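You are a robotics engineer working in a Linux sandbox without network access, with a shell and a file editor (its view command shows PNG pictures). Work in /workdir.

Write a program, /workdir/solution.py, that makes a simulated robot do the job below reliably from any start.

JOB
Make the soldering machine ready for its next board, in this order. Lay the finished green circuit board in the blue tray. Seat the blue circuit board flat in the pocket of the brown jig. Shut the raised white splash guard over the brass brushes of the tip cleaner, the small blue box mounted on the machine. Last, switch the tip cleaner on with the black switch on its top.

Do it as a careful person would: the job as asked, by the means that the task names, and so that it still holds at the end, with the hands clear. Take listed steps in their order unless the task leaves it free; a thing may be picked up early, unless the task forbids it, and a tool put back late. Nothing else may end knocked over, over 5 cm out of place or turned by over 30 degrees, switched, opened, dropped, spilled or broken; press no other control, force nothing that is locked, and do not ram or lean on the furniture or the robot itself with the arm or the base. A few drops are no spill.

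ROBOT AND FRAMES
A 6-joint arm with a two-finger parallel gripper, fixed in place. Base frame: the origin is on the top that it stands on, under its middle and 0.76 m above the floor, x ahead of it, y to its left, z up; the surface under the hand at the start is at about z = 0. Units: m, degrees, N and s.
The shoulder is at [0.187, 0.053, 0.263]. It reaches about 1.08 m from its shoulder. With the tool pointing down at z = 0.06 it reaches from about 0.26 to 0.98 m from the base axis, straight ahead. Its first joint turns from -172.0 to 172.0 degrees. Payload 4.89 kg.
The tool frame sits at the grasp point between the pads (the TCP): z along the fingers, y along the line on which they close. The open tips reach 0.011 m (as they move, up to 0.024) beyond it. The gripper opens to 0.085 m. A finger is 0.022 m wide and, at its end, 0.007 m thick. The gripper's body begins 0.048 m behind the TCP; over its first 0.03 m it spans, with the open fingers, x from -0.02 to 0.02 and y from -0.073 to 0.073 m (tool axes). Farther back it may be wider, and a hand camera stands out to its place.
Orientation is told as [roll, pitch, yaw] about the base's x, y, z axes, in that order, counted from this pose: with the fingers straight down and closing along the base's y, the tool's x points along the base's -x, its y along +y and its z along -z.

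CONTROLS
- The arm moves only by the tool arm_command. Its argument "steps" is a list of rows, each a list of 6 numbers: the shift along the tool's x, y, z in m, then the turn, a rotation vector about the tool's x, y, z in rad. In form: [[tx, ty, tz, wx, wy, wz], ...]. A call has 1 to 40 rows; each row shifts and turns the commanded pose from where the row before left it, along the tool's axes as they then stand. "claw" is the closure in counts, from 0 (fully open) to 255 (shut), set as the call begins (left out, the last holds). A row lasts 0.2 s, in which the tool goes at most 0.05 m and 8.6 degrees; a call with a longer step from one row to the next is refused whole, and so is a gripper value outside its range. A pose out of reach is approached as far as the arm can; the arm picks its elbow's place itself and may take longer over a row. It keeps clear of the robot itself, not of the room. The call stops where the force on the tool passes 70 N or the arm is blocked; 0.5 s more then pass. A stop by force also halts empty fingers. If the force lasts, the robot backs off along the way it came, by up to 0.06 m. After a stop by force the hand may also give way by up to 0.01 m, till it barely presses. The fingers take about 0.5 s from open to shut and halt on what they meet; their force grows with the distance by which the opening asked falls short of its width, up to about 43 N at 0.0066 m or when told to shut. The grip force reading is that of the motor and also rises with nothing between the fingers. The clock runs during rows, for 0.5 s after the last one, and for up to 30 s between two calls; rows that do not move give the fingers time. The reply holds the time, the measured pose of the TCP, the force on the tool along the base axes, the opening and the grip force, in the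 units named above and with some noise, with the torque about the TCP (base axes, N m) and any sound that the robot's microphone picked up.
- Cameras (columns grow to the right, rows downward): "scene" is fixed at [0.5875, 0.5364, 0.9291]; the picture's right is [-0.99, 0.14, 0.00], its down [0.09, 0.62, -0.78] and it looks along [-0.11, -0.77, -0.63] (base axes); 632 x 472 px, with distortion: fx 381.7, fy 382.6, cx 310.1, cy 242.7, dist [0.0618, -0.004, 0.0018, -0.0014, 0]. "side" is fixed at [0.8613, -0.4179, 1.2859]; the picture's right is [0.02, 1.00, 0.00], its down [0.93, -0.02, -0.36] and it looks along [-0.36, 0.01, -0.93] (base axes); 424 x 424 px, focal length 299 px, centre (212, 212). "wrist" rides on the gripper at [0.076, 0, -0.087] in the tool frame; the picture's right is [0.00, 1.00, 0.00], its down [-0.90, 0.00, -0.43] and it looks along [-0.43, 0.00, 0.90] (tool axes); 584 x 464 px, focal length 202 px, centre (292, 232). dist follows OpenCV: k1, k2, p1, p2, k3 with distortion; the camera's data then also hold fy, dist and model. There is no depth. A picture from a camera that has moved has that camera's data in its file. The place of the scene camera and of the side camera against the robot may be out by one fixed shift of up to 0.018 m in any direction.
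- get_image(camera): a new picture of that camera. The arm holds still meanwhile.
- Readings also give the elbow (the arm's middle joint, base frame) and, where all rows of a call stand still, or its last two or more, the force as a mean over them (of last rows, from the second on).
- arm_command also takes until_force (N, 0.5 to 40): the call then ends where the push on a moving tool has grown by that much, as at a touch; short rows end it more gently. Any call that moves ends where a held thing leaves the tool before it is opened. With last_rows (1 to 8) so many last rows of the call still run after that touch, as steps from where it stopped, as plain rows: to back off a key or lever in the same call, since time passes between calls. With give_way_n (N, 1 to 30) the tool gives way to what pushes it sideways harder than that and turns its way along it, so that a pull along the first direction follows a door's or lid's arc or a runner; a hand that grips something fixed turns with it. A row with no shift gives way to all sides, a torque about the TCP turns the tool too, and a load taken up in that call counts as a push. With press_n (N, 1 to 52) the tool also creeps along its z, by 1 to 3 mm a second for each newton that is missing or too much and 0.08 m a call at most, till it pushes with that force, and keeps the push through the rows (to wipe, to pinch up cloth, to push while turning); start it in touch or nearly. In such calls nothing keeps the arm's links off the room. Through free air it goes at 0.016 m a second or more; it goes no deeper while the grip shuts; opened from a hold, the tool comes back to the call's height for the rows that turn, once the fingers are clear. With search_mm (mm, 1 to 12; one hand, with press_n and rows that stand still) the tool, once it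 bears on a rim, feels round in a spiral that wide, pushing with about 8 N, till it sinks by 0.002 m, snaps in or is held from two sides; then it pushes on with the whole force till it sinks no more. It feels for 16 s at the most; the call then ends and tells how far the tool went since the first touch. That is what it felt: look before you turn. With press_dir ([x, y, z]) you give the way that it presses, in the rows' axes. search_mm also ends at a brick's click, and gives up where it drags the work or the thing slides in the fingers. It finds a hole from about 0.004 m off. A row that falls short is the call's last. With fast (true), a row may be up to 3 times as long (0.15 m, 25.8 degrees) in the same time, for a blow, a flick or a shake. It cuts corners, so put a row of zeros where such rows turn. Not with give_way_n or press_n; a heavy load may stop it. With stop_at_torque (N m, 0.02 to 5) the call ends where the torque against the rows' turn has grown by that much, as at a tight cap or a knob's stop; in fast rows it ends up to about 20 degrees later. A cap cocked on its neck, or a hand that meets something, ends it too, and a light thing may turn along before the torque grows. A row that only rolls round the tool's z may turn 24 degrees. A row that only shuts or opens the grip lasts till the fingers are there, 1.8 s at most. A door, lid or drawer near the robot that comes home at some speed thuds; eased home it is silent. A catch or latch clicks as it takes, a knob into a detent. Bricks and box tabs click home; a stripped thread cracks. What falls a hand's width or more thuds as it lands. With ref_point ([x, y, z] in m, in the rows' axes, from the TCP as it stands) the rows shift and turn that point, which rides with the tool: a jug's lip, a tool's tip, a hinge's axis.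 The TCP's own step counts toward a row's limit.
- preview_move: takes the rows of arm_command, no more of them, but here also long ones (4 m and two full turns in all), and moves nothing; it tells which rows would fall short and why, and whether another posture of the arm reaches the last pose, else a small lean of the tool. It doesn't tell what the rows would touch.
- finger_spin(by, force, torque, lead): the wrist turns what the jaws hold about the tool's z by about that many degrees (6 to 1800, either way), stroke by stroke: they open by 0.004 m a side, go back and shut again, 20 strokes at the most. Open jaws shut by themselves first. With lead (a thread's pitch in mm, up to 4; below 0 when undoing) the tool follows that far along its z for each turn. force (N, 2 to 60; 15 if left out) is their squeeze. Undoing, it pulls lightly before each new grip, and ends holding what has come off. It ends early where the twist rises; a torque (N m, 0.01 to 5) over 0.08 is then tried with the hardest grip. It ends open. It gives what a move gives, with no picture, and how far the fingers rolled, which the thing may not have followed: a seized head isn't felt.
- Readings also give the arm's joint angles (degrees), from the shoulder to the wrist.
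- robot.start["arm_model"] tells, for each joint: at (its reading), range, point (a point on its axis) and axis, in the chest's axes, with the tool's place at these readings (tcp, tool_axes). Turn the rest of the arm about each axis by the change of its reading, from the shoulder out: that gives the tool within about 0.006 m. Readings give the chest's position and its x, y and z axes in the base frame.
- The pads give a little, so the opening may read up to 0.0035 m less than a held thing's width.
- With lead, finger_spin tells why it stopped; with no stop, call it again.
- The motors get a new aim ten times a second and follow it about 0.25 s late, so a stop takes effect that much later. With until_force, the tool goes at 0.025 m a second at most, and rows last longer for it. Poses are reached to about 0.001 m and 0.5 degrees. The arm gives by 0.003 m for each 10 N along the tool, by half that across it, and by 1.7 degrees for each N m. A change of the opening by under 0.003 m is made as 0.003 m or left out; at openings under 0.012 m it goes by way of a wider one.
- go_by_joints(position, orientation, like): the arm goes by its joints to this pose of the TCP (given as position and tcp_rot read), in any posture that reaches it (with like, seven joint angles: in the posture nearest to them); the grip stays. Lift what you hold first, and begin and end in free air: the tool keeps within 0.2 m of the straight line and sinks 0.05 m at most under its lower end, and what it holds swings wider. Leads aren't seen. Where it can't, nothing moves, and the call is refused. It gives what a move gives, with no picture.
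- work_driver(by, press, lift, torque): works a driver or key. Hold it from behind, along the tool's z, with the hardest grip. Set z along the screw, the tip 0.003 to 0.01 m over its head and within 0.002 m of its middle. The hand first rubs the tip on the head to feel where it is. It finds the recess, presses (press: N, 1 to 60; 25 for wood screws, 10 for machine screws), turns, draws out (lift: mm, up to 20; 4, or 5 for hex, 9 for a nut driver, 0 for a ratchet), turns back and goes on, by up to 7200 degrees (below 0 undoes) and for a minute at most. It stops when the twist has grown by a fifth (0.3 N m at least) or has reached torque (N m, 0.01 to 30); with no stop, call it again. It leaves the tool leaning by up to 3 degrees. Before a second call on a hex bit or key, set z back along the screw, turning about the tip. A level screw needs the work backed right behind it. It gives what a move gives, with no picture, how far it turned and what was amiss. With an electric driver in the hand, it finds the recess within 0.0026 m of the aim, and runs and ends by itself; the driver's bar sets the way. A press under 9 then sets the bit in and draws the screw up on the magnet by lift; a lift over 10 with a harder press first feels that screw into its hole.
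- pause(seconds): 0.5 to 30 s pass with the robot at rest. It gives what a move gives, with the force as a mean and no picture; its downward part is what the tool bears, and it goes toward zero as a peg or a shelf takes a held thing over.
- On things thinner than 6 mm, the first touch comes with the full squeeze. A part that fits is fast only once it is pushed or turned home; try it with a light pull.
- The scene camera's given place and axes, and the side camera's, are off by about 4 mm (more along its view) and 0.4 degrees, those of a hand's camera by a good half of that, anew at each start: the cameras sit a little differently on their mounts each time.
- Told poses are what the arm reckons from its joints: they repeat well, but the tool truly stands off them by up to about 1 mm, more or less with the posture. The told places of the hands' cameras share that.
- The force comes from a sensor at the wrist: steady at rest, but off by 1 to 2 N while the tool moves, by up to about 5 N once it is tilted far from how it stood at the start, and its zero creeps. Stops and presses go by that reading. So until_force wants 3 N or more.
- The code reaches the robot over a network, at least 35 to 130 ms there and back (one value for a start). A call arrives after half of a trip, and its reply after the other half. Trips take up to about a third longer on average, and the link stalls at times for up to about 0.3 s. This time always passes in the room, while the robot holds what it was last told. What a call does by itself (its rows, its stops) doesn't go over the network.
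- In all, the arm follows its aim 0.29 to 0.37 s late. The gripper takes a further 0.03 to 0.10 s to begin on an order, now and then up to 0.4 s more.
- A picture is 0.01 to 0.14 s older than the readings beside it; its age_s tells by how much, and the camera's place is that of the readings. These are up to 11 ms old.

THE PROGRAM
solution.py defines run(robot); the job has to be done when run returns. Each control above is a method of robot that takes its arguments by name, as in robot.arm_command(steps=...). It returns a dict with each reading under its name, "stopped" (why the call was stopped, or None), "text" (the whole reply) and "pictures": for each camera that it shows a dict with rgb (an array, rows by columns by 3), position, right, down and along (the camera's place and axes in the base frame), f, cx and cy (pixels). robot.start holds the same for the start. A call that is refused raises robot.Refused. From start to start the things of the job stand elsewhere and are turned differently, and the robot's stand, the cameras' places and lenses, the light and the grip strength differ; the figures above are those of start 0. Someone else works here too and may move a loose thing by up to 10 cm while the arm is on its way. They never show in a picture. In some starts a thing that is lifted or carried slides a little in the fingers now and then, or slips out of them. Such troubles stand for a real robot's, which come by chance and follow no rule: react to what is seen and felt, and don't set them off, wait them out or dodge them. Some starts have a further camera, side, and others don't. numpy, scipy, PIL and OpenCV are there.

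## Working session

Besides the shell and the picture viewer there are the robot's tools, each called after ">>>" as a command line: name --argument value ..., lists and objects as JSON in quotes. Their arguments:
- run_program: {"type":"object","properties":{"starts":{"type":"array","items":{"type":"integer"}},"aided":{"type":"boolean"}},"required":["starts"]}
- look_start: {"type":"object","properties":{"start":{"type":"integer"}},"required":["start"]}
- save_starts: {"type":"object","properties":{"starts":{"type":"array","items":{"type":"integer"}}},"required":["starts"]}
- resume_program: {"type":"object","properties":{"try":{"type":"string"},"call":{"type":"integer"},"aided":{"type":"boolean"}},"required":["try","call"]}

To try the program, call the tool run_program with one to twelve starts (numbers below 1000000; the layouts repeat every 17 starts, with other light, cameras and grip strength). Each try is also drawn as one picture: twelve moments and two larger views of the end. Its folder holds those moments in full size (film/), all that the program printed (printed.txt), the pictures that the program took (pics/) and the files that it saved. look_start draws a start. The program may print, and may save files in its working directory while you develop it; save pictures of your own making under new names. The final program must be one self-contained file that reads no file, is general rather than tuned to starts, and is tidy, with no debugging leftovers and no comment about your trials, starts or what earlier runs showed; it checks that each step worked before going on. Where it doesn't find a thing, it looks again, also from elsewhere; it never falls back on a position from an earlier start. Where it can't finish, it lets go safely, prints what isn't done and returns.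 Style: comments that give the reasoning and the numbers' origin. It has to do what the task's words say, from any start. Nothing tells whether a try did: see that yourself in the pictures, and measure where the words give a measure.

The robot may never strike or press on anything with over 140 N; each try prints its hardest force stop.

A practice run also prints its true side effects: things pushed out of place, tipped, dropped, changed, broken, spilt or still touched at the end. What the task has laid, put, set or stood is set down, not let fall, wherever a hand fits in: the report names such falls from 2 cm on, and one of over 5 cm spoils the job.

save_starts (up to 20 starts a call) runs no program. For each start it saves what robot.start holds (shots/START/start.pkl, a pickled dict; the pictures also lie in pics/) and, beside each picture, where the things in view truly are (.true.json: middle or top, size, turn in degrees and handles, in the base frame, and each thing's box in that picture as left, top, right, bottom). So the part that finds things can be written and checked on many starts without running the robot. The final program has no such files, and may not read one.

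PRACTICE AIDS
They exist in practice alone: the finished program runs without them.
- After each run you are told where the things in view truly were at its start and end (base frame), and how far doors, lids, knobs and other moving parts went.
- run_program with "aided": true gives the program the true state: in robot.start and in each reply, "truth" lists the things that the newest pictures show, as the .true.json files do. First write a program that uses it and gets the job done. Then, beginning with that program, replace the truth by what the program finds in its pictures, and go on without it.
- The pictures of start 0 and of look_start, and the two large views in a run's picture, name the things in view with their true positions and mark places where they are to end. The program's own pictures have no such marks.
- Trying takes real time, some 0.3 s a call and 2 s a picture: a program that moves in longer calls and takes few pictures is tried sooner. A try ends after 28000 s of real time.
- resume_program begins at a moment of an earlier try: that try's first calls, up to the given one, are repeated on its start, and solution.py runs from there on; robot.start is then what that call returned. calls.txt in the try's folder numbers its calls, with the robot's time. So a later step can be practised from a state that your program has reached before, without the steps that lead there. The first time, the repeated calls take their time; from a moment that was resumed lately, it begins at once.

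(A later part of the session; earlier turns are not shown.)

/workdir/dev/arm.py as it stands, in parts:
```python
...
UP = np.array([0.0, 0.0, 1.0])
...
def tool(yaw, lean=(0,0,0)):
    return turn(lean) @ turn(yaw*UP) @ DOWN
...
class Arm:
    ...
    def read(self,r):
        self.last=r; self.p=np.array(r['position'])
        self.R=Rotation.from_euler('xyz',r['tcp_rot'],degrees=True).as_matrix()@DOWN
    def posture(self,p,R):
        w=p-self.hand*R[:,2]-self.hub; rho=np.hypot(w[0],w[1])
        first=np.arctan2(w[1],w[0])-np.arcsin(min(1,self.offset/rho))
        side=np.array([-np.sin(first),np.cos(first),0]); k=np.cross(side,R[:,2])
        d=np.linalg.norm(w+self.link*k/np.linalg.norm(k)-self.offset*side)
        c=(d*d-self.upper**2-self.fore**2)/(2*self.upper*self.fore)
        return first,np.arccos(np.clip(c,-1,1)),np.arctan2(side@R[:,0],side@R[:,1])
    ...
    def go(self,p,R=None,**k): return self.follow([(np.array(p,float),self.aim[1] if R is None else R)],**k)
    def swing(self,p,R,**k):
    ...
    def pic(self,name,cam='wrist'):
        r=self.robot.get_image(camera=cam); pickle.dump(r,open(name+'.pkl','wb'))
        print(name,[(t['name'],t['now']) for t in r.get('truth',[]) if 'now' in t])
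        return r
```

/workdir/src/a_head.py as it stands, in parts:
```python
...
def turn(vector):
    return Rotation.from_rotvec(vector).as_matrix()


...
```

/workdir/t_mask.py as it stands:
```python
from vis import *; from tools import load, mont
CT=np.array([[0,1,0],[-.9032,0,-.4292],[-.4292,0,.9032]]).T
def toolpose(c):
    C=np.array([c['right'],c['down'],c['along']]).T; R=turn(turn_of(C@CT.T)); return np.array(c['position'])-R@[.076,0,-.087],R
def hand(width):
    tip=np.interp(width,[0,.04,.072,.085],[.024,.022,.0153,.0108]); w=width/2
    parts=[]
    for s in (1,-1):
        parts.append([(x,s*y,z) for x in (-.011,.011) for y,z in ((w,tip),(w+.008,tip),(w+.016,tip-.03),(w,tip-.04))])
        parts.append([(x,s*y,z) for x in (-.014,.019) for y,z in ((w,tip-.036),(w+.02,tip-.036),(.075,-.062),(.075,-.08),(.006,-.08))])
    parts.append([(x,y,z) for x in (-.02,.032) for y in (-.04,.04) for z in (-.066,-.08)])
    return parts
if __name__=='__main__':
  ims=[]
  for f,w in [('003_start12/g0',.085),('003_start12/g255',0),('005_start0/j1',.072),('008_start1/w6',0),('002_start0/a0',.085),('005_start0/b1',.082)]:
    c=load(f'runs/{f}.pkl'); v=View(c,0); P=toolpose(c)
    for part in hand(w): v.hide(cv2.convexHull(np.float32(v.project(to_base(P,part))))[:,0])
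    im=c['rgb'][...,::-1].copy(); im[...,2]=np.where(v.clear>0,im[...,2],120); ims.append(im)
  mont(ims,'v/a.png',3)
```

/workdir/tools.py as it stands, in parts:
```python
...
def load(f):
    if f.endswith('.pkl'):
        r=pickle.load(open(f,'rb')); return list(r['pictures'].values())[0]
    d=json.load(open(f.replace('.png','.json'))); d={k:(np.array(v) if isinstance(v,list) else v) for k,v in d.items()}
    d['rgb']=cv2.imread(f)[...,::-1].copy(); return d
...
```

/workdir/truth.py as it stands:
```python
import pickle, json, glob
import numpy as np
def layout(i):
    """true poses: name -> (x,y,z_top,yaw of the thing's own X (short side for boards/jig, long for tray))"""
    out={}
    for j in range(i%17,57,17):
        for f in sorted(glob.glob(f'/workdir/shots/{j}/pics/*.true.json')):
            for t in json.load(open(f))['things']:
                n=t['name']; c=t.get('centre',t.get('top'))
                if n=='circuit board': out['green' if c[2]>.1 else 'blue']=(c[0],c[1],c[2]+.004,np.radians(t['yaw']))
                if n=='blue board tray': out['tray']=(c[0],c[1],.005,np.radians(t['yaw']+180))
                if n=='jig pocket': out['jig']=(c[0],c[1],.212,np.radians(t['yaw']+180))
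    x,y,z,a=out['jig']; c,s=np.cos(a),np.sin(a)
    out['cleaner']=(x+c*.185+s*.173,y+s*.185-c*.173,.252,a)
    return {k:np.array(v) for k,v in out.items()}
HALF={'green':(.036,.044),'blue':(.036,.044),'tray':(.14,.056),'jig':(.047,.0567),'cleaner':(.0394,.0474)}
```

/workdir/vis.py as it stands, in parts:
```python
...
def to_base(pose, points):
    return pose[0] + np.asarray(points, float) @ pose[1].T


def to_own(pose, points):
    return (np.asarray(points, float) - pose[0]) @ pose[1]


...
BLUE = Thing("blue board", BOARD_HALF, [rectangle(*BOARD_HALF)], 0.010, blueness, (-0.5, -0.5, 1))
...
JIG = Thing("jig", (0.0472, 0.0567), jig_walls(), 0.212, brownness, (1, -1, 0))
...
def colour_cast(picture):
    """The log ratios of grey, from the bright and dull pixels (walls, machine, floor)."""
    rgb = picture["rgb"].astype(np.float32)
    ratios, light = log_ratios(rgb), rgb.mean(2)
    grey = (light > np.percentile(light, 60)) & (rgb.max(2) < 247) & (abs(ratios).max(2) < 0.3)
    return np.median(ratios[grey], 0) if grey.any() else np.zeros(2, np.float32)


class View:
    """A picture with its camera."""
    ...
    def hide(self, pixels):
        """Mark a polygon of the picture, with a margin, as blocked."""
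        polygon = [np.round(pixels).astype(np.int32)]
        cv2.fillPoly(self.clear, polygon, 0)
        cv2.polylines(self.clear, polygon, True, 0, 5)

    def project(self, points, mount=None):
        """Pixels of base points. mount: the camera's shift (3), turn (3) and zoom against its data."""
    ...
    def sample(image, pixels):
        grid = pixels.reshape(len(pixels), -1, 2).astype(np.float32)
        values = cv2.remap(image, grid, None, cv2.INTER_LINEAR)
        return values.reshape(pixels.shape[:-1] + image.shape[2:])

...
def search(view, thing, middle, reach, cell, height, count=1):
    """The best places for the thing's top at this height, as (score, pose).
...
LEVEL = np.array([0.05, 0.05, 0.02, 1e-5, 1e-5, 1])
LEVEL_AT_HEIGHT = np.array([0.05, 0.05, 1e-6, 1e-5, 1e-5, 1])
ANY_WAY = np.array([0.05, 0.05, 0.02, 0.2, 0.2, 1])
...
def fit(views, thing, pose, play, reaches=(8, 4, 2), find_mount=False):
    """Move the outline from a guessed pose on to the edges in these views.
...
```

View /workdir/v/a.png

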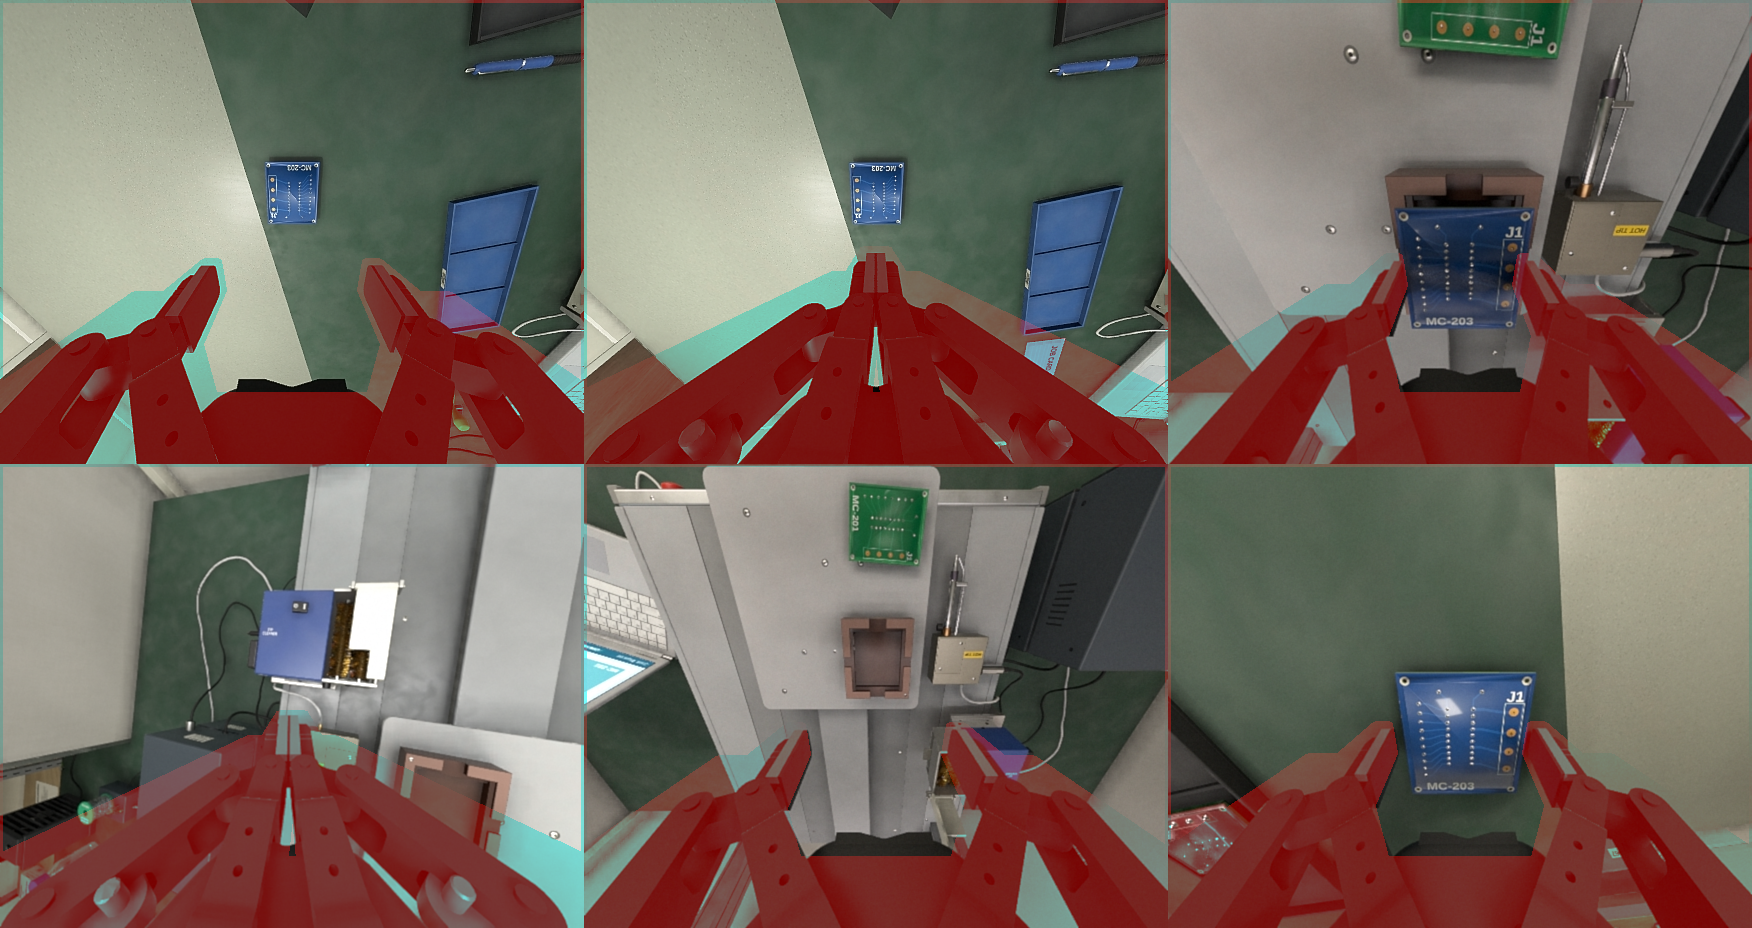

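```bash
cd /workdir; sed -i 's/for x in (-.02,.032) for y in (-.04,.04) for z in (-.066,-.08)/for x in (-.02,.032) for y in (-.04,.04) for z in (-.056,-.08)/' t_mask.py
cat > t_fit.py <<'E'
from vis import *; from tools import load, mont; from t_mask import *; import pickle,time
np.set_printoptions(precision=2,suppress=True,linewidth=160)
def wv(f,cast,mount=None,w=.085):
    c=load(f'runs/{f}.pkl'); v=View(c,cast,mount); P=toolpose(c)
    for part in hand(w): v.hide(cv2.convexHull(np.float32(v.project(to_base(P,part))))[:,0])
    v.tool=P; return v
def show(F): return f'p {F.pose[0]*1e3} rot {np.degrees(Rotation.from_matrix(F.pose[1]).as_euler("xyz"))} m {F.match:.2f}'
def rings(v,pose):
    out=[]
    for sx,sy in ((1,1),(-1,1),(-1,-1),(1,-1)):
        g=np.arange(-40,41)*1e-4; x,y=np.meshgrid(g+sx*.0315,g+sy*.0395)
        im=v.sample(v.rgb,v.project(to_base(pose,np.dstack([x,y,0*x]))))[...,0]
        k=np.hypot(*np.meshgrid(np.arange(-28,29),np.arange(-28,29)))/10
        T=np.exp(-((k-1.9)/.6)**2); r=cv2.matchTemplate(im,T.astype(np.float32),cv2.TM_CCOEFF_NORMED); a=np.unravel_index(r.argmax(),r.shape)
        out.append((x[a[0]+28,a[1]+28]*1e3,y[a[0]+28,a[1]+28]*1e3))
    return np.array(out)
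if __name__=='__main__':
  for st,fs,guess in ((12,[f'003_start12/j{k}' for k in range(11)],(.67,.125)),(0,[f'002_start0/a{k}' for k in (0,1,2,3,4,6,9)],(.465,-.612))):
    cast=colour_cast(pickle.load(open(f'shots/{st}/start.pkl','rb'))['pictures']['wrist'])
    V=[wv(f,cast) for f in fs]
    for v in V:
        t=time.time(); s,pose=search(v,JIG,guess,.16,.002,.212)[0]; t1=time.time(); F=fit([v],JIG,pose,LEVEL); print(f'{s:.2f}',pose[0]*1e3,show(F),f'{t1-t:.2f} {time.time()-t1:.2f}',colour_cast(v.picture)-cast)
    p=F.pose[0].copy(); p[2]=.212
    t=time.time(); F=fit(V,JIG,(p,F.pose[1]),LEVEL_AT_HEIGHT,find_mount=True); print(show(F),F.mount*1e3,time.time()-t)
    for v in V: print('   ',show(fit([v],JIG,F.pose,LEVEL)))
  J=F.pose; m=F.mount
  for n,z,w in (('b0',.01,.085),('b1',.01,.082),('b2',.01,.072),('b4',None,.072),('j0',None,.072),('j1',None,.072),('j2',None,.072),('j3',.21,.077),('j4',.21,.085),('j5',.21,.085)):
    v=wv('005_start0/'+n,cast,m,w); z=z or v.tool[0][2]-.009
    s,pose=search(v,BLUE,v.tool[0],.08,.002,z)[0]; F=fit([v],BLUE,pose,ANY_WAY); r=rings(v,F.pose)
    print(n,f'{s:.2f}',show(F),'in tool',to_own(v.tool,F.pose[0])*1e3,'rings',r.mean(0),abs(r-r.mean(0)).mean(0))
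    if n[0]=='j':
        v.hide(v.project(to_base(F.pose,BLUE.faces[0]))); G=fit([v],JIG,J,LEVEL,reaches=(3,2)); print('      jig',show(G),'rel',to_own(G.pose,F.pose[0])*1e3)
E
python t_fit.py
```

```text
0.86 [668. 125. 212.] p [669.29 124.93 216.71] rot [  0.    -0.   135.11] m 0.91 0.15 0.05 [0.   0.04]
0.86 [668. 125. 212.] p [668.34 124.47 216.84] rot [ -0.   -0.  135.1] m 0.87 0.13 0.04 [0.   0.04]
0.86 [668. 125. 212.] p [667.17 124.91 216.78] rot [ -0.     0.   135.09] m 0.95 0.13 0.04 [0.   0.04]
0.87 [668. 125. 212.] p [666.5  125.74 216.79] rot [ -0.     0.   135.05] m 0.85 0.13 0.05 [0.01 0.04]
0.88 [668. 127. 212.] p [666.9  126.79 216.52] rot [  0.     0.   135.05] m 0.87 0.14 0.05 [0.   0.03]
0.87 [668. 127. 212.] p [667.69 127.39 216.61] rot [  0.     0.   135.11] m 0.81 0.13 0.05 [-0.    0.04]
0.87 [668. 127. 212.] p [669.11 126.83 216.87] rot [  0.   -0.  135.1] m 0.89 0.12 0.06 [0.   0.04]
0.77 [666. 129. 212.] p [665.89 128.03 215.3 ] rot [  0.     0.   135.09] m 0.94 0.12 0.05 [0.01 0.03]
0.83 [666. 125. 212.] p [665.58 125.55 216.04] rot [ -0.     0.   135.01] m 0.90 0.12 0.05 [0.01 0.03]
0.90 [668. 127. 212.] p [668.69 126.05 216.99] rot [  0.     0.   135.15] m 0.90 0.12 0.05 [0.   0.04]
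0.82 [668. 125. 212.] p [665.88 126.28 216.52] rot [ -0.     0.   135.16] m 0.78 0.14 0.05 [0.   0.04]
p [668.07 125.9  212.  ] rot [  0.    -0.   135.39] m 0.89 [-0.3  -0.3   3.14  2.34  3.7  -4.35 13.74] 0.5547952651977539
    p [668.14 125.87 212.09] rot [  0.    -0.   135.39] m 0.87
    p [668.18 125.89 212.26] rot [  0.    -0.   135.39] m 0.86
    p [668.05 126.01 212.18] rot [  0.    -0.   135.43] m 0.95
    p [667.91 125.85 212.18] rot [  0.    -0.   135.41] m 0.85
    p [668.03 125.86 211.9 ] rot [  0.    -0.   135.37] m 0.88
    p [667.88 125.92 211.93] rot [  0.     0.   135.41] m 0.80
    p [668.21 125.76 212.27] rot [  0.    -0.   135.39] m 0.94
    p [668.13 125.89 211.91] rot [  0.    -0.   135.44] m 1.00
    p [668.14 125.91 211.94] rot [  0.    -0.   135.39] m 0.93
    p [668.   125.83 211.77] rot [  0.     0.   135.41] m 0.90
    p [668.24 126.   211.98] rot [  0.    -0.   135.39] m 0.86
0.94 [ 467. -612.  212.] p [ 467.97 -612.77  212.71] rot [ 0.   -0.    0.18] m 0.97 0.13 0.04 [0.   0.01]
0.92 [ 469. -610.  212.] p [ 468.15 -612.74  210.74] rot [0.   0.   0.12] m 0.85 0.13 0.04 [0.01 0.01]
0.86 [ 467. -608.  212.] p [ 469.01 -607.9   210.47] rot [-0.    0.    0.07] m 0.88 0.12 0.04 [0.01 0.01]
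0.88 [ 469. -608.  212.] p [ 468.67 -607.83  210.71] rot [-0.    0.    0.16] m 0.98 0.12 0.05 [0.   0.02]
0.76 [ 467. -588.  212.] p [ 469.15 -589.19  210.26] rot [-0.   -0.    0.04] m 0.46 0.13 0.05 [0.01 0.01]
0.90 [ 471. -612.  212.] p [ 467.92 -612.75  211.64] rot [-0.   -0.    0.08] m 0.99 0.13 0.04 [0.01 0.01]
0.76 [ 467. -620.  212.] p [ 468.77 -607.44  208.83] rot [-0.    0.    0.08] m 0.96 0.13 0.04 [0.   0.02]
p [ 465.76 -610.21  212.  ] rot [-0.   -0.    0.05] m 0.89 [-2.85 -2.63 -2.22 -3.92  3.18  1.91 -2.95] 0.5465786457061768
    p [ 466.11 -610.17  214.72] rot [-0.   -0.    0.15] m 0.97
    p [ 465.8  -609.77  212.39] rot [-0.   -0.    0.08] m 0.85
    p [ 465.99 -610.21  212.09] rot [-0.   -0.    0.04] m 0.91
    p [ 465.71 -610.21  212.06] rot [-0.   -0.    0.11] m 0.99
    p [ 466.15 -610.69  211.18] rot [-0.   -0.   -0.05] m 0.99
    p [ 465.83 -610.1   212.41] rot [-0.   -0.   -0.03] m 0.99
    p [ 465.77 -610.08  211.72] rot [-0.   -0.    0.14] m 0.96
b0 0.83 p [719.54  37.57  11.23] rot [-0.38  0.38 75.11] m 0.90 in tool [ 0.52  1.01 55.2 ] rings [-0.08 -0.5 ] [31.58 39.5 ]
b1 0.76 p [719.41  37.74  10.76] rot [-0.51  0.17 75.08] m 0.94 in tool [2.33 0.56 8.78] rings [ 0.05 -0.4 ] [31.55 39.3 ]
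b2 0.74 p [718.35  36.97  10.67] rot [-0.58 -0.14 75.11] m 0.94 in tool [ 2.29 -0.16  9.31] rings [ 0.   -0.27] [31.55 39.22]
b4 0.75 p [718.17  37.22 260.16] rot [-0.09  0.1  75.25] m 0.87 in tool [ 1.26 -0.21  9.78] rings [0.1  0.23] [31.75 39.67]
j0 0.81 p [ 463.69 -608.94  260.43] rot [-0.49  0.3  -0.01] m 0.95 in tool [ 1.77 -0.11 10.1 ] rings [ 0.03 -0.3 ] [31.88 39.55]
      jig p [ 466.07 -609.78  212.48] rot [-0.   -0.    0.17] m 0.82 rel [-2.38  0.85 47.94]
j1 0.81 p [ 465.86 -608.63  235.99] rot [-0.95  0.38  0.02] m 0.89 in tool [ 2.07 -0.18  9.82] rings [ 0.1 -0.4] [31.8  39.45]
      jig p [ 466.12 -610.29  212.2 ] rot [-0.   -0.    0.09] m 0.77 rel [-0.26  1.67 23.79]
j2 0.81 p [ 466.27 -608.69  218.44] rot [-0.85  0.35 -0.04] m 0.94 in tool [ 2.19 -0.16  9.75] rings [ 0.08 -0.47] [31.73 39.47]
      jig p [ 465.95 -610.17  211.99] rot [-0.  -0.   0.1] m 0.97 rel [0.32 1.49 6.45]
j3 0.84 p [ 466.23 -609.08  210.54] rot [-0.52  0.04  0.22] m 0.93 in tool [ 1.82 -0.16 17.65] rings [0.07 0.  ] [31.68 39.45]
      jig p [ 465.97 -610.18  212.03] rot [ 0.  -0.   0.1] m 0.95 rel [ 0.26  1.09 -1.5 ]
j4 0.85 p [ 466.26 -607.56  214.71] rot [ 2.17 -1.66  0.78] m 0.77 in tool [ 2.99  0.27 45.11] rings [-0.28  0.17] [30.77 39.42]
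      jig p [ 465.98 -610.11  212.65] rot [-0.   -0.    0.08] m 0.85 rel [0.29 2.55 2.06]
j5 0.82 p [ 466.61 -608.93  212.4 ] rot [ 1.56  1.28 -0.65] m 0.64 in tool [31.1   0.92 47.25] rings [-0.2  -0.05] [31.3 39.5]
      jig p [ 465.89 -610.28  212.29] rot [-0.  -0.   0.1] m 0.87 rel [0.72 1.36 0.11]
```

```bash
cd /workdir; cat > t_ring.py <<'E'
from t_fit import *
def ringpix(v,pose):
    r=rings(v,pose)/1e3; return v.project(to_base(pose,np.c_[r,np.zeros(4)]))
def tri(V,th,guess,z):
    obs=[]; P0=None
    for v in V:
        s,pose=search(v,th,guess,.05,.002,z)[0]
        if P0 is not None and (pose[1]@P0[1].T)[0,0]<0: pose=(pose[0],pose[1]@turn(np.pi*UP))
        F=fit([v],th,pose,LEVEL)
        px=ringpix(v,F.pose); ok=v.sample(v.clear,px).min()>.99
        print(f'{s:.2f}',show(F),ok)
        if s<.6 or not ok: continue
        P0=P0 or F.pose; obs.append((v,px))
    S=np.array([(1,1,0),(-1,1,0),(-1,-1,0),(1,-1,0)])
    def res(x):
        P=to_base((P0[0]+x[:3],turn(x[3]*UP)@P0[1]),S*[x[4],x[5],0]); return np.concatenate([(v.project(P)-px).ravel() for v,px in obs])
    o=least_squares(res,[0,0,0,0,.032,.04],loss='soft_l1',f_scale=.2,x_scale=1e-3); print('==>',(P0[0]+o.x[:3])*1e3,o.x[4:]*1e3,'rms',o.fun.std(),len(obs))
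for st,fs,guess in ((12,[f'003_start12/j{k}' for k in range(11)],(.668,.126,135.3)),(0,[f'002_start0/a{k}' for k in (1,2,3,4,6,9)],(.466,-.610,0))):
    cast=colour_cast(pickle.load(open(f'shots/{st}/start.pkl','rb'))['pictures']['wrist'])
    V=[wv(f,cast) for f in fs]
    F=fit(V,JIG,(np.array([*guess[:2],.212]),turn(guess[2]*DEG*UP)),LEVEL_AT_HEIGHT,find_mount=True); m=F.mount; print(show(F),m*1e3)
    if st==12: tri(V,GREEN,(.662,-.1),.19)
    else:
        tri([wv(f'002_start0/a{k}',cast,m) for k in range(10)],GREEN,(.475,-.456),.19)
        tri([wv(f,cast,m) for f in '002_start0/b3 002_start0/b4 002_start0/b5 005_start0/b0 005_start0/b1'.split()],BLUE,(.719,.036),.01)
E
python t_ring.py
```

```text
p [668.07 125.9  212.  ] rot [  0.    -0.   135.39] m 0.89 [-0.3  -0.3   3.14  2.34  3.7  -4.35 13.75]
0.00 p [ 644. -104.  190.] rot [ 0.    0.   44.34] m 0.00 False
0.00 p [ 612. -150.  190.] rot [0. 0. 0.] m 0.00 False
0.00 p [ 612. -150.  190.] rot [0. 0. 0.] m 0.00 False
0.26 p [670. -76. 190.] rot [ 0.    0.   44.34] m 0.00 False
0.00 p [ 612. -150.  190.] rot [0. 0. 0.] m 0.00 False
0.00 p [ 612. -150.  190.] rot [0. 0. 0.] m 0.00 False
0.00 p [ 612. -150.  190.] rot [0. 0. 0.] m 0.00 False
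0.19 p [ 663.96 -106.23  186.81] rot [  0.     0.   -12.58] m 0.90 False
0.00 p [ 612. -150.  190.] rot [0. 0. 0.] m 0.00 False
0.74 p [ 662.11 -102.27  185.79] rot [ -0.   -0.  166.5] m 0.85 False
0.17 p [678. -84. 190.] rot [ 0.    0.   44.34] m 0.00 FalseTraceback (most recent call last):
  File "/workdir/t_ring.py", line 22, in <module>
    if st==12: tri(V,GREEN,(.662,-.1),.19)
               ~~~^^^^^^^^^^^^^^^^^^^^^^^^
  File "/workdir/t_ring.py", line 17, in tri
    o=least_squares(res,[0,0,0,0,.032,.04],loss='soft_l1',f_scale=.2,x_scale=1e-3); print('==>',(P0[0]+o.x[:3])*1e3,o.x[4:]*1e3,'rms',o.fun.std(),len(obs))
    return func(*args, **kwargs)
    vector_fun = VectorFunction(
        fun_wrapped,
    ...<6 lines>...
        workers=workers
    )
    self._update_fun()
    ~~~~~~~~~~~~~~~~^^
    self.f = self.fun_wrapped(xp_copy(self.x))
             ~~~~~~~~~~~~~~~~^^^^^^^^^^^^^^^^^
    return np.atleast_1d(self.fun(x))
                         ~~~~~~~~^^^
    return self.f(x, *self.args, **self.kwargs)
           ~~~~~~^^^^^^^^^^^^^^^^^^^^^^^^^^^^^^
  File "/workdir/t_ring.py", line 16, in res
    P=to_base((P0[0]+x[:3],turn(x[3]*UP)@P0[1]),S*[x[4],x[5],0]); return np.concatenate([(v.project(P)-px).ravel() for v,px in obs])
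               ~~^^^
TypeError: 'NoneType' object is not subscriptable
```

```bash
cd /workdir; cat > dev/e6.py <<'E'
def run(robot):
    A=Arm(robot); T={}
    for t in robot.start['truth']:
        n=t['name']; c=t.get('centre',t.get('top'))
        if n=='circuit board': T['g' if c[2]>.1 else 'b']=(np.array([c[0],c[1],c[2]+.004]),np.radians(t['yaw']))
        if n=='jig pocket': T['j']=(np.array([c[0],c[1],.212]),np.radians(t['yaw']+180))
        if n=='blue board tray': T['t']=(np.array([c[0],c[1],.012]),np.radians(t['yaw']+180))
    def over(p,yaw,h,x=.03):
        R=tool(yaw)
        if abs(A.posture(p,R)[2])>np.radians(168): R=tool(yaw+.3)
        return p-R@[x,0,h],R
    for k in 'jgbt':
        p,yaw=T[k]
        q,R=over(p,yaw,.4-p[2]); A.swing(q,R); A.pic(f'{k}hi')
        hs=(.08,.08,.08,.08,.16) if k!='t' else (.2,.2,.2,.2,.26)
        for i,h in enumerate(hs):
            A.swing(*over(p,yaw+i*np.pi/2,h)); A.pic(f'{k}{i}')
        A.go([*A.aim[0][:2],.4])
    p,yaw=T['j']; M=turn(yaw*UP); C=p+M@[.185,-.173,.04]
    for i,(dy,y,z,t) in enumerate(((0,.08,.16,25),(0,.06,.1,25),(-.6,.07,.13,30),(.0,.12,.16,30))):
        R=tool(yaw+np.pi/2+dy,np.cross(M@[.6,-.8,0],UP)*np.radians(t))
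        A.swing(C+M@[-.04,y,z],R); A.pic(f'c{i}')
E
cat dev/arm.py dev/e6.py > solution.py
```

```text
(no output)
```

>>> run_program --starts '[3,5,6]' --aided true

```text
start 3: the program ran to its end; ended at 103 s after 60 calls; force stops 0; side effects: none; picture: runs/009_start3/film.png
truly, at the start (base frame, m): circuit board middle [0.616, -0.06, 0.186], turned 108.0 degrees; blue board tray top [0.4, 0.067, 0.003], turned -135.0 degrees; circuit board middle [0.347, 0.334, 0.006], turned 30.0 degrees; jig pocket top [0.761, -0.104, 0.2], turned -135.0 degrees; splash guard middle [0.985, -0.188, 0.295], turned to 90.0 degrees (shut 0.0, open 105.0); tip cleaner switch middle [1.031, -0.118, 0.254], turned to -12.0 degrees (shut -12.0, open 12.0)
truly, at the end (base frame, m): circuit board middle [0.616, -0.06, 0.186], turned 108.0 degrees; blue board tray top [0.4, 0.067, 0.003], turned -135.0 degrees; circuit board middle [0.347, 0.334, 0.006], turned 30.0 degrees; jig pocket top [0.761, -0.104, 0.2], turned -135.0 degrees; splash guard middle [0.985, -0.188, 0.295], turned to 90.0 degrees (shut 0.0, open 105.0); tip cleaner switch middle [1.031, -0.118, 0.254], turned to -12.0 degrees (shut -12.0, open 12.0); left brass roller brush middle [0.977, -0.132, 0.233], turned to 0.0 degrees (shut 0.0, open 360.0); right brass roller brush middle [0.96, -0.149, 0.233], turned to 0.0 degrees (shut 0.0, open 360.0); dross tray middle [0.963, -0.145, 0.202], turned -135.0 degrees; board jig middle [0.761, -0.104, 0.196], turned -135.0 degrees; soldering iron middle [0.851, 0.039, 0.145], turned -135.0 degrees; sliding table middle [0.675, -0.108, 0.169], slid to 0.0 (shut 0.0, open 0.38); soldering station middle [0.94, 0.209, 0.169],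 turned -135.0 degrees; station cord middle [1.004, 0.083, 0.086]; soldering station switch middle [0.814, 0.265, 0.204], turned to -12.0 degrees (shut -12.0, open 12.0); cleaner signal lead middle [1.123, -0.083, 0.097]
truly, parts that move: splash guard turns from 0 (shut) to 105 (open) degrees: 90 at the start, 90 to 90 on the way, 90 at the end; tip cleaner switch turns from -12 (shut) to 12 (open) degrees: -12 at the start, -12 to -12 on the way, -12 at the end; right brass roller brush turns from 0 (shut) to 360 (open) degrees: 0 at the start, 0 to 0 on the way, 0 at the end; sliding table slides from 0 (shut) to 380 (open) mm: 0 at the start, 0 to 0 on the way, 0 at the end; left brass roller brush turns from 0 (shut) to 360 (open) degrees: 0 at the start, 0 to 0 on the way, 0 at the end; soldering station switch turns from -12 (shut) to 12 (open) degrees: -12 at the start, -12 to -12 on the way, -12 at the end; red emergency stop slides from 0 (shut) to 6 (open) mm: 0 at the start, 0 to 0 on the way, 0 at the end; blue in button slides from 0 (shut) to 3 (open) mm: -0 at the start, -0 to -0 on the way, -0 at the end
.] []
t2 [('splash guard', 90.0), ('tip cleaner switch', -12.0), ('green cycle button', -0.0), ('blue in button', -0.0), ('yellow reset button', -0.0), ('white out button', -0.0), ('red emergency stop', 0.0), ('sliding table', 0.0)]
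  -> [0.4215, 0.0453, 0.2125] [-0.2, 0.1, -44.6] err [ 0.3 -0.5  0.5] None F [-0.8, 0.4, 0.7] J [-14.3, -11.0, 0.0, 136.1, 124.9, 90.1, 30.3] [-14. 136.  30.] []
t3 [('splash guard', 90.0), ('tip cleaner switch', -12.0), ('green cycle button', -0.0), ('blue in button', -0.0), ('yellow reset button', -0.0), ('white out button', -0.0), ('red emergency stop', 0.0), ('sliding table', 0.0)]
  -> [0.4211, 0.0875, 0.2724] [-0.1, -0.2, 45.4] err [-0.1 -0.7  0.4] None F [0.7, 0.2, 0.5] J [-7.6, -15.4, 0.0, 129.3, 114.1, 89.9, -53.0] [ -8. 129. -53.] []
t4 [('splash guard', 90.0), ('tip cleaner switch', -12.0), ('green cycle button', -0.0), ('blue in button', -0.0), ('yellow reset button', -0.0), ('white out button', -0.0), ('table power switch', 12.0), ('red emergency stop', 0.0), ('sliding table', 0.0)]
  -> [0.421, 0.0876, 0.4007] [-0.2, -0.3, 45.3] err [-0.2 -0.6  0.7] None F [0.0, 0.2, 0.7] J [-7.6, -20.2, 0.0, 113.1, 93.2, 89.9, -52.9] [ -8. 113. -53.] []
  -> [0.931, -0.0645, 0.4136] [-15.7, 19.7, 132.6] err [1.7 2.7 1.6] None F [0.3, -1.8, 0.1] J [-13.8, 40.6, 0.0, 48.7, 114.2, 87.4, -148.6] [ -14.   49. -149.] []
c0 [('splash guard', 90.0), ('tip cleaner switch', -12.0), ('left brass roller brush', 0.0), ('right brass roller brush', 0.0), ('sliding table', 0.0)]
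  -> [0.9445, -0.0784, 0.3532] [-15.7, 19.8, 132.6] err [1.1 3.  1.2] None F [0.6, -1.7, 0.2] J [-14.6, 43.7, 0.0, 52.2, 120.8, 87.1, -149.3] [ -15.   52. -149.] []
c1 [('splash guard', 90.0), ('tip cleaner switch', -12.0), ('left brass roller brush', 0.0), ('right brass roller brush', 0.0), ('sliding table', 0.0)]
  -> [0.9374, -0.071, 0.3833] [-28.8, 9.5, 98.4] err [1.  3.3 1.3] None F [0.5, -1.7, 0.0] J [-14.2, 39.6, 0.0, 57.4, 127.1, 87.0, -114.3] [ -14.   57. -114.] []
c2 [('splash guard', 90.0), ('tip cleaner switch', -12.0), ('left brass roller brush', 0.0), ('right brass roller brush', 0.0), ('sliding table', 0.0)]
  -> [0.9017, -0.036, 0.4132] [-19.4, 23.8, 131.2] err [0.7 2.9 1.2] None F [1.4, -1.9, -0.1] J [-12.3, 33.2, 0.0, 63.6, 127.0, 87.7, -147.0] [ -12.   64. -147.] []
c3 [('splash guard', 90.0), ('tip cleaner switch', -12.0), ('left brass roller brush', 0.0), ('right brass roller brush', 0.0), ('sliding table', 0.0), ('soldering station switch', -12.0)]

start 5: the program ran to its end; ended at 106 s after 60 calls; force stops 0; side effects: none; picture: runs/009_start5/film.png
truly, at the start (base frame, m): circuit board middle [0.335, -0.442, 0.186], turned -91.0 degrees; blue board tray top [0.3, -0.18, 0.003], turned -180.0 degrees; circuit board middle [0.581, 0.027, 0.006], turned 96.0 degrees; jig pocket top [0.465, -0.612, 0.2], turned -180.0 degrees; splash guard middle [0.564, -0.829, 0.295], turned to 90.0 degrees (shut 0.0, open 105.0); tip cleaner switch middle [0.645, -0.812, 0.254], turned to -12.0 degrees (shut -12.0, open 12.0); sliding table middle [0.4, -0.553, 0.169], slid to 0.0 (shut 0.0, open 0.38)
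truly, at the end (base frame, m): circuit board middle [0.335, -0.442, 0.186], turned -91.0 degrees; blue board tray top [0.3, -0.18, 0.003], turned -180.0 degrees; circuit board middle [0.581, 0.027, 0.006], turned 96.0 degrees; jig pocket top [0.465, -0.612, 0.2], turned -180.0 degrees; splash guard middle [0.564, -0.829, 0.295], turned to 90.0 degrees (shut 0.0, open 105.0); tip cleaner switch middle [0.645, -0.812, 0.254], turned to -12.0 degrees (shut -12.0, open 12.0); left brass roller brush middle [0.598, -0.784, 0.233], turned to 0.0 degrees (shut 0.0, open 360.0); right brass roller brush middle [0.574, -0.784, 0.233], turned to 0.0 degrees (shut 0.0, open 360.0); dross tray middle [0.579, -0.784, 0.202], turned -180.0 degrees; board jig middle [0.465, -0.612, 0.196], turned -180.0 degrees; soldering iron middle [0.629, -0.574, 0.145], turned 180.0 degrees; sliding table middle [0.4, -0.553, 0.169], slid to 0.0 (shut 0.0, open 0.38); soldering station middle [0.812, -0.517, 0.169], turned 180.0 degrees; station cord middle [0.769, -0.652, 0.086]; soldering station switch middle [0.763, -0.389, 0.204], turned to -12.0 degrees (shut -12.0, open 12.0); cleaner signal lead middle [0.736, -0.853, 0.097]
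truly, parts that move: splash guard turns from 0 (shut) to 105 (open) degrees: 90 at the start, 90 to 90 on the way, 90 at the end; tip cleaner switch turns from -12 (shut) to 12 (open) degrees: -12 at the start, -12 to -12 on the way, -12 at the end; sliding table slides from 0 (shut) to 380 (open) mm: 0 at the start, 0 to 0 on the way, 0 at the end; right brass roller brush turns from 0 (shut) to 360 (open) degrees: 0 at the start, 0 to 0 on the way, 0 at the end; left brass roller brush turns from 0 (shut) to 360 (open) degrees: 0 at the start, 0 to 0 on the way, 0 at the end; soldering station switch turns from -12 (shut) to 12 (open) degrees: -12 at the start, -12 to -12 on the way, -12 at the end; red emergency stop slides from 0 (shut) to 6 (open) mm: 0 at the start, 0 to 0 on the way, 0 at the end; green cycle button slides from 0 (shut) to 3 (open) mm: -0 at the start, -0 to -0 on the way, -0 at the end
tch', -12.0), ('green cycle button', -0.0), ('blue in button', -0.0), ('red emergency stop', 0.0), ('table power switch', 12.0), ('yellow reset button', -0.0), ('white out button', -0.0)]
  -> [0.3021, -0.211, 0.2119] [-0.2, 0.1, -89.8] err [ 2.1 -1.  -0.1] None F [-0.9, 0.5, 0.3] J [-65.6, -18.9, 0.0, 141.5, 122.4, 90.2, 24.2] [-66. 141.  24.] []
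t3 [('splash guard', 90.0), ('tip cleaner switch', -12.0), ('green cycle button', -0.0), ('blue in button', -0.0), ('yellow reset button', -0.0), ('white out button', -0.0), ('table power switch', 12.0), ('red emergency stop', 0.0), ('sliding table', 0.0)]
  -> [0.3317, -0.1804, 0.2717] [0.0, 0.2, 0.4] err [ 1.7 -0.4 -0.3] None F [-0.6, 0.2, 0.0] J [-57.8, -23.3, 0.0, 134.2, 110.7, 90.1, -58.2] [-58. 134. -58.] []
t4 [('splash guard', 90.0), ('tip cleaner switch', -12.0), ('green cycle button', -0.0), ('blue in button', -0.0), ('yellow reset button', -0.0), ('white out button', -0.0), ('table power switch', 12.0), ('red emergency stop', 0.0), ('sliding table', 0.0)]
  -> [0.3313, -0.1802, 0.3997] [-0.1, 0.1, 0.3] err [ 1.3 -0.2 -0.3] None F [-0.5, 0.5, -0.6] J [-57.7, -27.3, 0.0, 117.2, 89.9, 90.1, -58.0] [-58. 117. -58.] []
  -> [0.6142, -0.7037, 0.4115] [-15.4, 19.7, 87.8] err [ 4.2  1.3 -0.5] None F [-0.1, 1.0, 0.1] J [-61.3, 45.0, 0.0, 41.2, 110.8, 86.5, -151.1] [ -61.   41. -151.] []
c0 [('splash guard', 90.0), ('tip cleaner switch', -12.0), ('left brass roller brush', 0.0), ('right brass roller brush', 0.0), ('sliding table', 0.0)]
  -> [0.6104, -0.7253, 0.3523] [-15.6, 19.9, 87.2] err [ 0.4 -0.3  0.3] None F [0.0, 0.1, 0.8] J [-62.3, 47.7, 0.0, 45.1, 117.7, 86.3, -151.4] [ -62.   45. -151.] []
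c1 [('splash guard', 90.0), ('tip cleaner switch', -12.0), ('left brass roller brush', 0.0), ('right brass roller brush', 0.0), ('sliding table', 0.0)]
  -> [0.6097, -0.7155, 0.3819] [-29.0, 9.1, 52.9] err [-0.3 -0.5 -0.1] None F [-0.2, -0.2, 0.1] J [-62.3, 43.3, 0.0, 51.3, 124.5, 85.3, -116.3] [ -62.   51. -116.] []
c2 [('splash guard', 90.0), ('tip cleaner switch', -12.0), ('left brass roller brush', 0.0), ('right brass roller brush', 0.0), ('sliding table', 0.0)]
  -> [0.6104, -0.6653, 0.4118] [-19.2, 23.9, 85.8] err [ 0.4 -0.3 -0.2] None F [-0.2, 0.5, -0.1] J [-60.3, 36.4, 0.0, 58.7, 125.3, 86.6, -149.3] [ -60.   59. -149.] []
c3 [('splash guard', 90.0), ('tip cleaner switch', -12.0), ('left brass roller brush', 0.0), ('right brass roller brush', 0.0), ('sliding table', 0.0), ('soldering station switch', -12.0)]

start 6: the program ran to its end; ended at 107 s after 60 calls; force stops 0; side effects: none; picture: runs/009_start6/film.png
truly, at the start (base frame, m): circuit board middle [0.777, -0.039, 0.186], turned -117.0 degrees; blue board tray top [0.548, -0.301, 0.003], turned -45.0 degrees; circuit board middle [0.28, -0.317, 0.006], turned -168.0 degrees; jig pocket top [0.741, 0.125, 0.2], turned -45.0 degrees; splash guard middle [0.824, 0.349, 0.295], turned to 90.0 degrees (shut 0.0, open 105.0); tip cleaner switch middle [0.754, 0.394, 0.254], turned to -12.0 degrees (shut -12.0, open 12.0); soldering station middle [0.427, 0.303, 0.169], turned -45.0 degrees
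truly, at the end (base frame, m): circuit board middle [0.777, -0.039, 0.186], turned -117.0 degrees; blue board tray top [0.548, -0.301, 0.003], turned -45.0 degrees; circuit board middle [0.28, -0.317, 0.006], turned -168.0 degrees; jig pocket top [0.741, 0.125, 0.2], turned -45.0 degrees; splash guard middle [0.824, 0.349, 0.295], turned to 90.0 degrees (shut 0.0, open 105.0); tip cleaner switch middle [0.754, 0.394, 0.254], turned to -12.0 degrees (shut -12.0, open 12.0); left brass roller brush middle [0.768, 0.34, 0.233], turned to 0.0 degrees (shut 0.0, open 360.0); right brass roller brush middle [0.785, 0.323, 0.233], turned to 0.0 degrees (shut 0.0, open 360.0); dross tray middle [0.782, 0.327, 0.202], turned -45.0 degrees; board jig middle [0.741, 0.125, 0.196], turned -45.0 degrees; soldering iron middle [0.598, 0.214, 0.145], turned -45.0 degrees; sliding table middle [0.745, 0.038, 0.169], slid to 0.0 (shut 0.0, open 0.38); soldering station middle [0.427, 0.303, 0.169], turned -45.0 degrees; station cord middle [0.553, 0.368, 0.086]; cleaner motor lead middle [0.724, 0.507, 0.102]; controller cord middle [0.582, 0.363, 0.026]
truly, parts that move: splash guard turns from 0 (shut) to 105 (open) degrees: 90 at the start, 90 to 90 on the way, 90 at the end; tip cleaner switch turns from -12 (shut) to 12 (open) degrees: -12 at the start, -12 to -12 on the way, -12 at the end; right brass roller brush turns from 0 (shut) to 360 (open) degrees: 0 at the start, 0 to 0 on the way, 0 at the end; sliding table slides from 0 (shut) to 380 (open) mm: 0 at the start, 0 to 0 on the way, 0 at the end; left brass roller brush turns from 0 (shut) to 360 (open) degrees: 0 at the start, 0 to 0 on the way, 0 at the end; red emergency stop slides from 0 (shut) to 6 (open) mm: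 0 at the start, 0 to 0 on the way, 0 at the end; green cycle button slides from 0 (shut) to 3 (open) mm: -0 at the start, -0 to -0 on the way, -0 at the end; blue in button slides from 0 (shut) to 3 (open) mm: -0 at the start, -0 to -0 on the way, -0 at the end
0.  -0.] []
t2 [('splash guard', 90.0), ('tip cleaner switch', -12.0), ('green cycle button', -0.0), ('blue in button', -0.0), ('red emergency stop', 0.0), ('table power switch', 12.0), ('yellow reset button', -0.0), ('white out button', -0.0)]
  -> [0.5708, -0.2816, 0.2136] [-0.2, 0.1, 45.0] err [ 1.6 -1.8  1.6] None F [-0.3, -0.4, 0.3] J [-42.1, 18.7, 0.0, 103.8, 122.6, 90.1, -87.1] [-42. 104. -87.] []
t3 [('splash guard', 90.0), ('tip cleaner switch', -12.0), ('green cycle button', -0.0), ('blue in button', -0.0), ('yellow reset button', -0.0), ('white out button', -0.0), ('table power switch', 12.0), ('red emergency stop', 0.0), ('sliding table', 0.0)]
  -> [0.5235, -0.2884, 0.273] [0.0, 0.3, 152.3] err [ 2.  -1.4  1. ] None F [-0.1, 0.0, -0.1] J [-46.1, 9.9, 0.0, 105.3, 115.5, 89.9, 161.6] [-46. 105. 162.] []
t4 [('splash guard', 90.0), ('tip cleaner switch', -12.0), ('green cycle button', -0.0), ('blue in button', -0.0), ('yellow reset button', -0.0), ('white out button', -0.0), ('table power switch', 12.0), ('red emergency stop', 0.0), ('sliding table', 0.0)]
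  -> [0.5231, -0.2879, 0.4015] [0.1, 0.4, 152.4] err [ 1.6 -0.9  1.5] None F [-0.4, 0.0, 0.1] J [-46.1, 5.1, 0.0, 91.3, 96.7, 89.9, 161.4] [-46.  91. 161.] []
  -> [0.7038, 0.2932, 0.413] [-15.5, 19.6, -137.7] err [-0.4 -0.1  1. ] None F [-0.8, -1.2, -0.9] J [5.3, 21.4, 0.0, 74.0, 101.5, 65.9, 141.6] [  5.  74. 142.] []
c0 [('splash guard', 90.0), ('tip cleaner switch', -12.0), ('left brass roller brush', 0.0), ('right brass roller brush', 0.0), ('sliding table', 0.0)]
  -> [0.7182, 0.307, 0.3534] [-15.6, 19.7, -137.3] err [-0.2 -0.4  1.4] None F [-0.5, -0.7, -0.9] J [6.3, 25.3, 0.0, 77.3, 109.0, 65.9, 142.2] [  6.  77. 142.] []
c1 [('splash guard', 90.0), ('tip cleaner switch', -12.0), ('left brass roller brush', 0.0), ('right brass roller brush', 0.0), ('sliding table', 0.0)]
  -> [0.7105, 0.3, 0.3832] [-28.6, 9.2, -171.5] err [-0.8 -0.4  1.2] None F [-0.6, -0.9, -1.5] J [4.2, 22.3, 0.0, 78.7, 107.8, 60.8, 175.1] [  4.  79. 175.] []
c2 [('splash guard', 90.0), ('tip cleaner switch', -12.0), ('left brass roller brush', 0.0), ('right brass roller brush', 0.0), ('sliding table', 0.0)]
  -> [0.6756, 0.2644, 0.4134] [-19.2, 23.8, -138.6] err [-0.3 -0.6  1.4] None F [-0.8, -0.7, -1.5] J [0.9, 15.6, 0.0, 83.0, 103.6, 60.1, 136.8] [  1.  83. 137.] []
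c3 [('splash guard', 90.0), ('tip cleaner switch', -12.0), ('left brass roller brush', 0.0), ('right brass roller brush', 0.0), ('sliding table', 0.0)]
```

```bash
cd /workdir; python - <<'E'
s=open('t_ring.py').read()
s=s[:s.index('for st,fs,guess in')].replace("        print(f'{s:.2f}',show(F),ok)\n","        if VERB: print(f'{s:.2f}',show(F),ok)\n")
s+='''VERB=0
from truth import layout
def calib(st):
    cast=colour_cast(pickle.load(open(f'shots/{st}/start.pkl','rb'))['pictures']['wrist']); L=layout(st)
    V=[wv(f'009_start{st}/j{k}',cast) for k in range(5)]
    s,pose=search(V[0],JIG,L['jig'],.05,.002,.212)[0]
    F=fit(V,JIG,pose,LEVEL_AT_HEIGHT,find_mount=True); print(st,show(F),F.mount*1e3,'true',L['jig']*[1e3,1e3,1e3,57.3]); return cast,F.mount,L,F.pose
if __name__=='__main__':
  for st in (3,5,6):
    cast,m,L,J=calib(st)
    for k,n,th in (('g','green',GREEN),('b','blue',BLUE)):
        V=[wv(f'009_start{st}/{k}{i}',cast,m) for i in range(5)]
        print(L[n]*[1e3,1e3,1e3,57.3]); VERB=1; tri(V,th,L[n],th.height)
'''
open('t_ring.py','w').write(s)
E
python t_ring.py
```

```text
3 p [ 759.33 -105.32  212.  ] rot [-0.   -0.   45.29] m 0.94 [-3.81  0.83 -2.2   1.89 -0.52 -1.68  2.95] true [ 761. -104.  212.   45.]
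[616.   -60.   190.   108.01]
0.87 p [614.01 -60.75 189.09] rot [ -0.     0.   108.62] m 0.92 True
0.85 p [614.01 -61.12 189.33] rot [  0.     0.   108.48] m 0.91 True
0.82 p [614.35 -61.47 188.69] rot [  0.    -0.   108.61] m 0.68 True
0.84 p [614.11 -60.55 189.03] rot [ -0.    -0.   108.52] m 0.58 True
0.87 p [614.03 -61.02 188.33] rot [  0.    -0.   108.33] m 0.93 True
==> [614.13 -61.07 190.65] [31.58 39.49] rms 0.1714167823002426 5
[347. 335.  10.  30.]
0.90 p [345.41 333.96   8.4 ] rot [-0.    0.   29.83] m 0.87 True
0.90 p [344.85 334.01   8.59] rot [ 0.   0.  29.6] m 0.71 True
0.90 p [345.17 333.56   8.8 ] rot [ 0.   -0.   29.83] m 0.73 True
0.90 p [345.4  333.58   9.5 ] rot [ 0.   -0.   29.86] m 0.91 True
0.89 p [345.29 333.88   8.15] rot [-0.    0.   29.51] m 0.94 True
==> [345.48 333.73  10.16] [31.64 39.51] rms 0.096186988928765 5
5 p [ 466.54 -613.47  212.  ] rot [-0.   -0.   -0.06] m 0.91 [-0.63 -2.49 -0.02  1.72  1.9  -0.92  1.09] true [ 464.   -612.    212.    360.03]
[ 335.   -442.    190.    -91.01]
0.86 p [ 337.08 -445.08  188.19] rot [-0.   -0.   88.97] m 0.82 True
0.87 p [ 337.36 -443.71  188.89] rot [-0.   -0.   88.89] m 0.82 True
0.86 p [ 337.22 -443.37  189.79] rot [ 0.   -0.   89.09] m 0.83 True
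0.86 p [ 336.72 -443.94  189.41] rot [ 0.    0.   89.06] m 0.92 True
0.85 p [ 336.81 -444.93  187.37] rot [ 0.   -0.   88.57] m 0.83 True
==> [ 337.11 -443.68  191.  ] [31.44 39.36] rms 0.15746566129636919 5
[581.    27.    10.    96.01]
0.89 p [582.72  25.86   9.59] rot [-0.   -0.   96.32] m 0.73 True
0.87 p [582.81  25.85   9.75] rot [ 0.    0.   96.16] m 0.77 True
0.86 p [582.98  25.9   10.05] rot [-0.    0.   96.27] m 0.91 True
0.87 p [583.06  25.79  10.12] rot [-0.    0.   96.29] m 0.87 True
0.87 p [582.75  25.72  10.73] rot [-0.   -0.   96.28] m 0.77 True
==> [583.13  25.55  10.5 ] [31.55 39.41] rms 0.15963040658644925 5
6 p [740.43 122.64 212.  ] rot [  0.     0.   134.83] m 0.88 [-1.42  0.23 -0.74 -0.34  0.68  3.26 -3.56] true [741.   125.   212.   135.01]
[ 777.    -39.    190.   -117.01]
0.86 p [776.36 -41.35 188.3 ] rot [ 0.   -0.   62.13] m 0.85 True
0.85 p [777.79 -41.5  187.1 ] rot [ 0.   0.  62.5] m 0.81 True
0.85 p [777.15 -40.02 188.14] rot [-0.    0.   62.67] m 0.85 True
0.84 p [776.58 -40.61 188.48] rot [-0.    0.   62.92] m 0.89 True
0.85 p [776.35 -41.37 187.33] rot [ 0.   -0.   62.49] m 0.84 True
==> [776.83 -40.78 190.5 ] [31.63 39.57] rms 0.1365355300135034 5
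[ 280.   -317.     10.   -168.01]
0.90 p [ 279.65 -319.     10.49] rot [ 0.    0.   11.23] m 0.80 True
0.90 p [ 279.99 -319.03    8.65] rot [ 0.    0.   11.63] m 0.75 True
0.89 p [ 279.53 -319.04   10.64] rot [ 0.   -0.   11.34] m 0.89 True
0.91 p [ 279.84 -319.08   10.43] rot [-0.   -0.   11.32] m 0.92 True
0.90 p [ 279.78 -318.89    9.27] rot [ 0.    0.   11.75] m 0.64 True
==> [ 279.67 -318.73   10.35] [31.69 39.55] rms 0.13345763288381277 5
```

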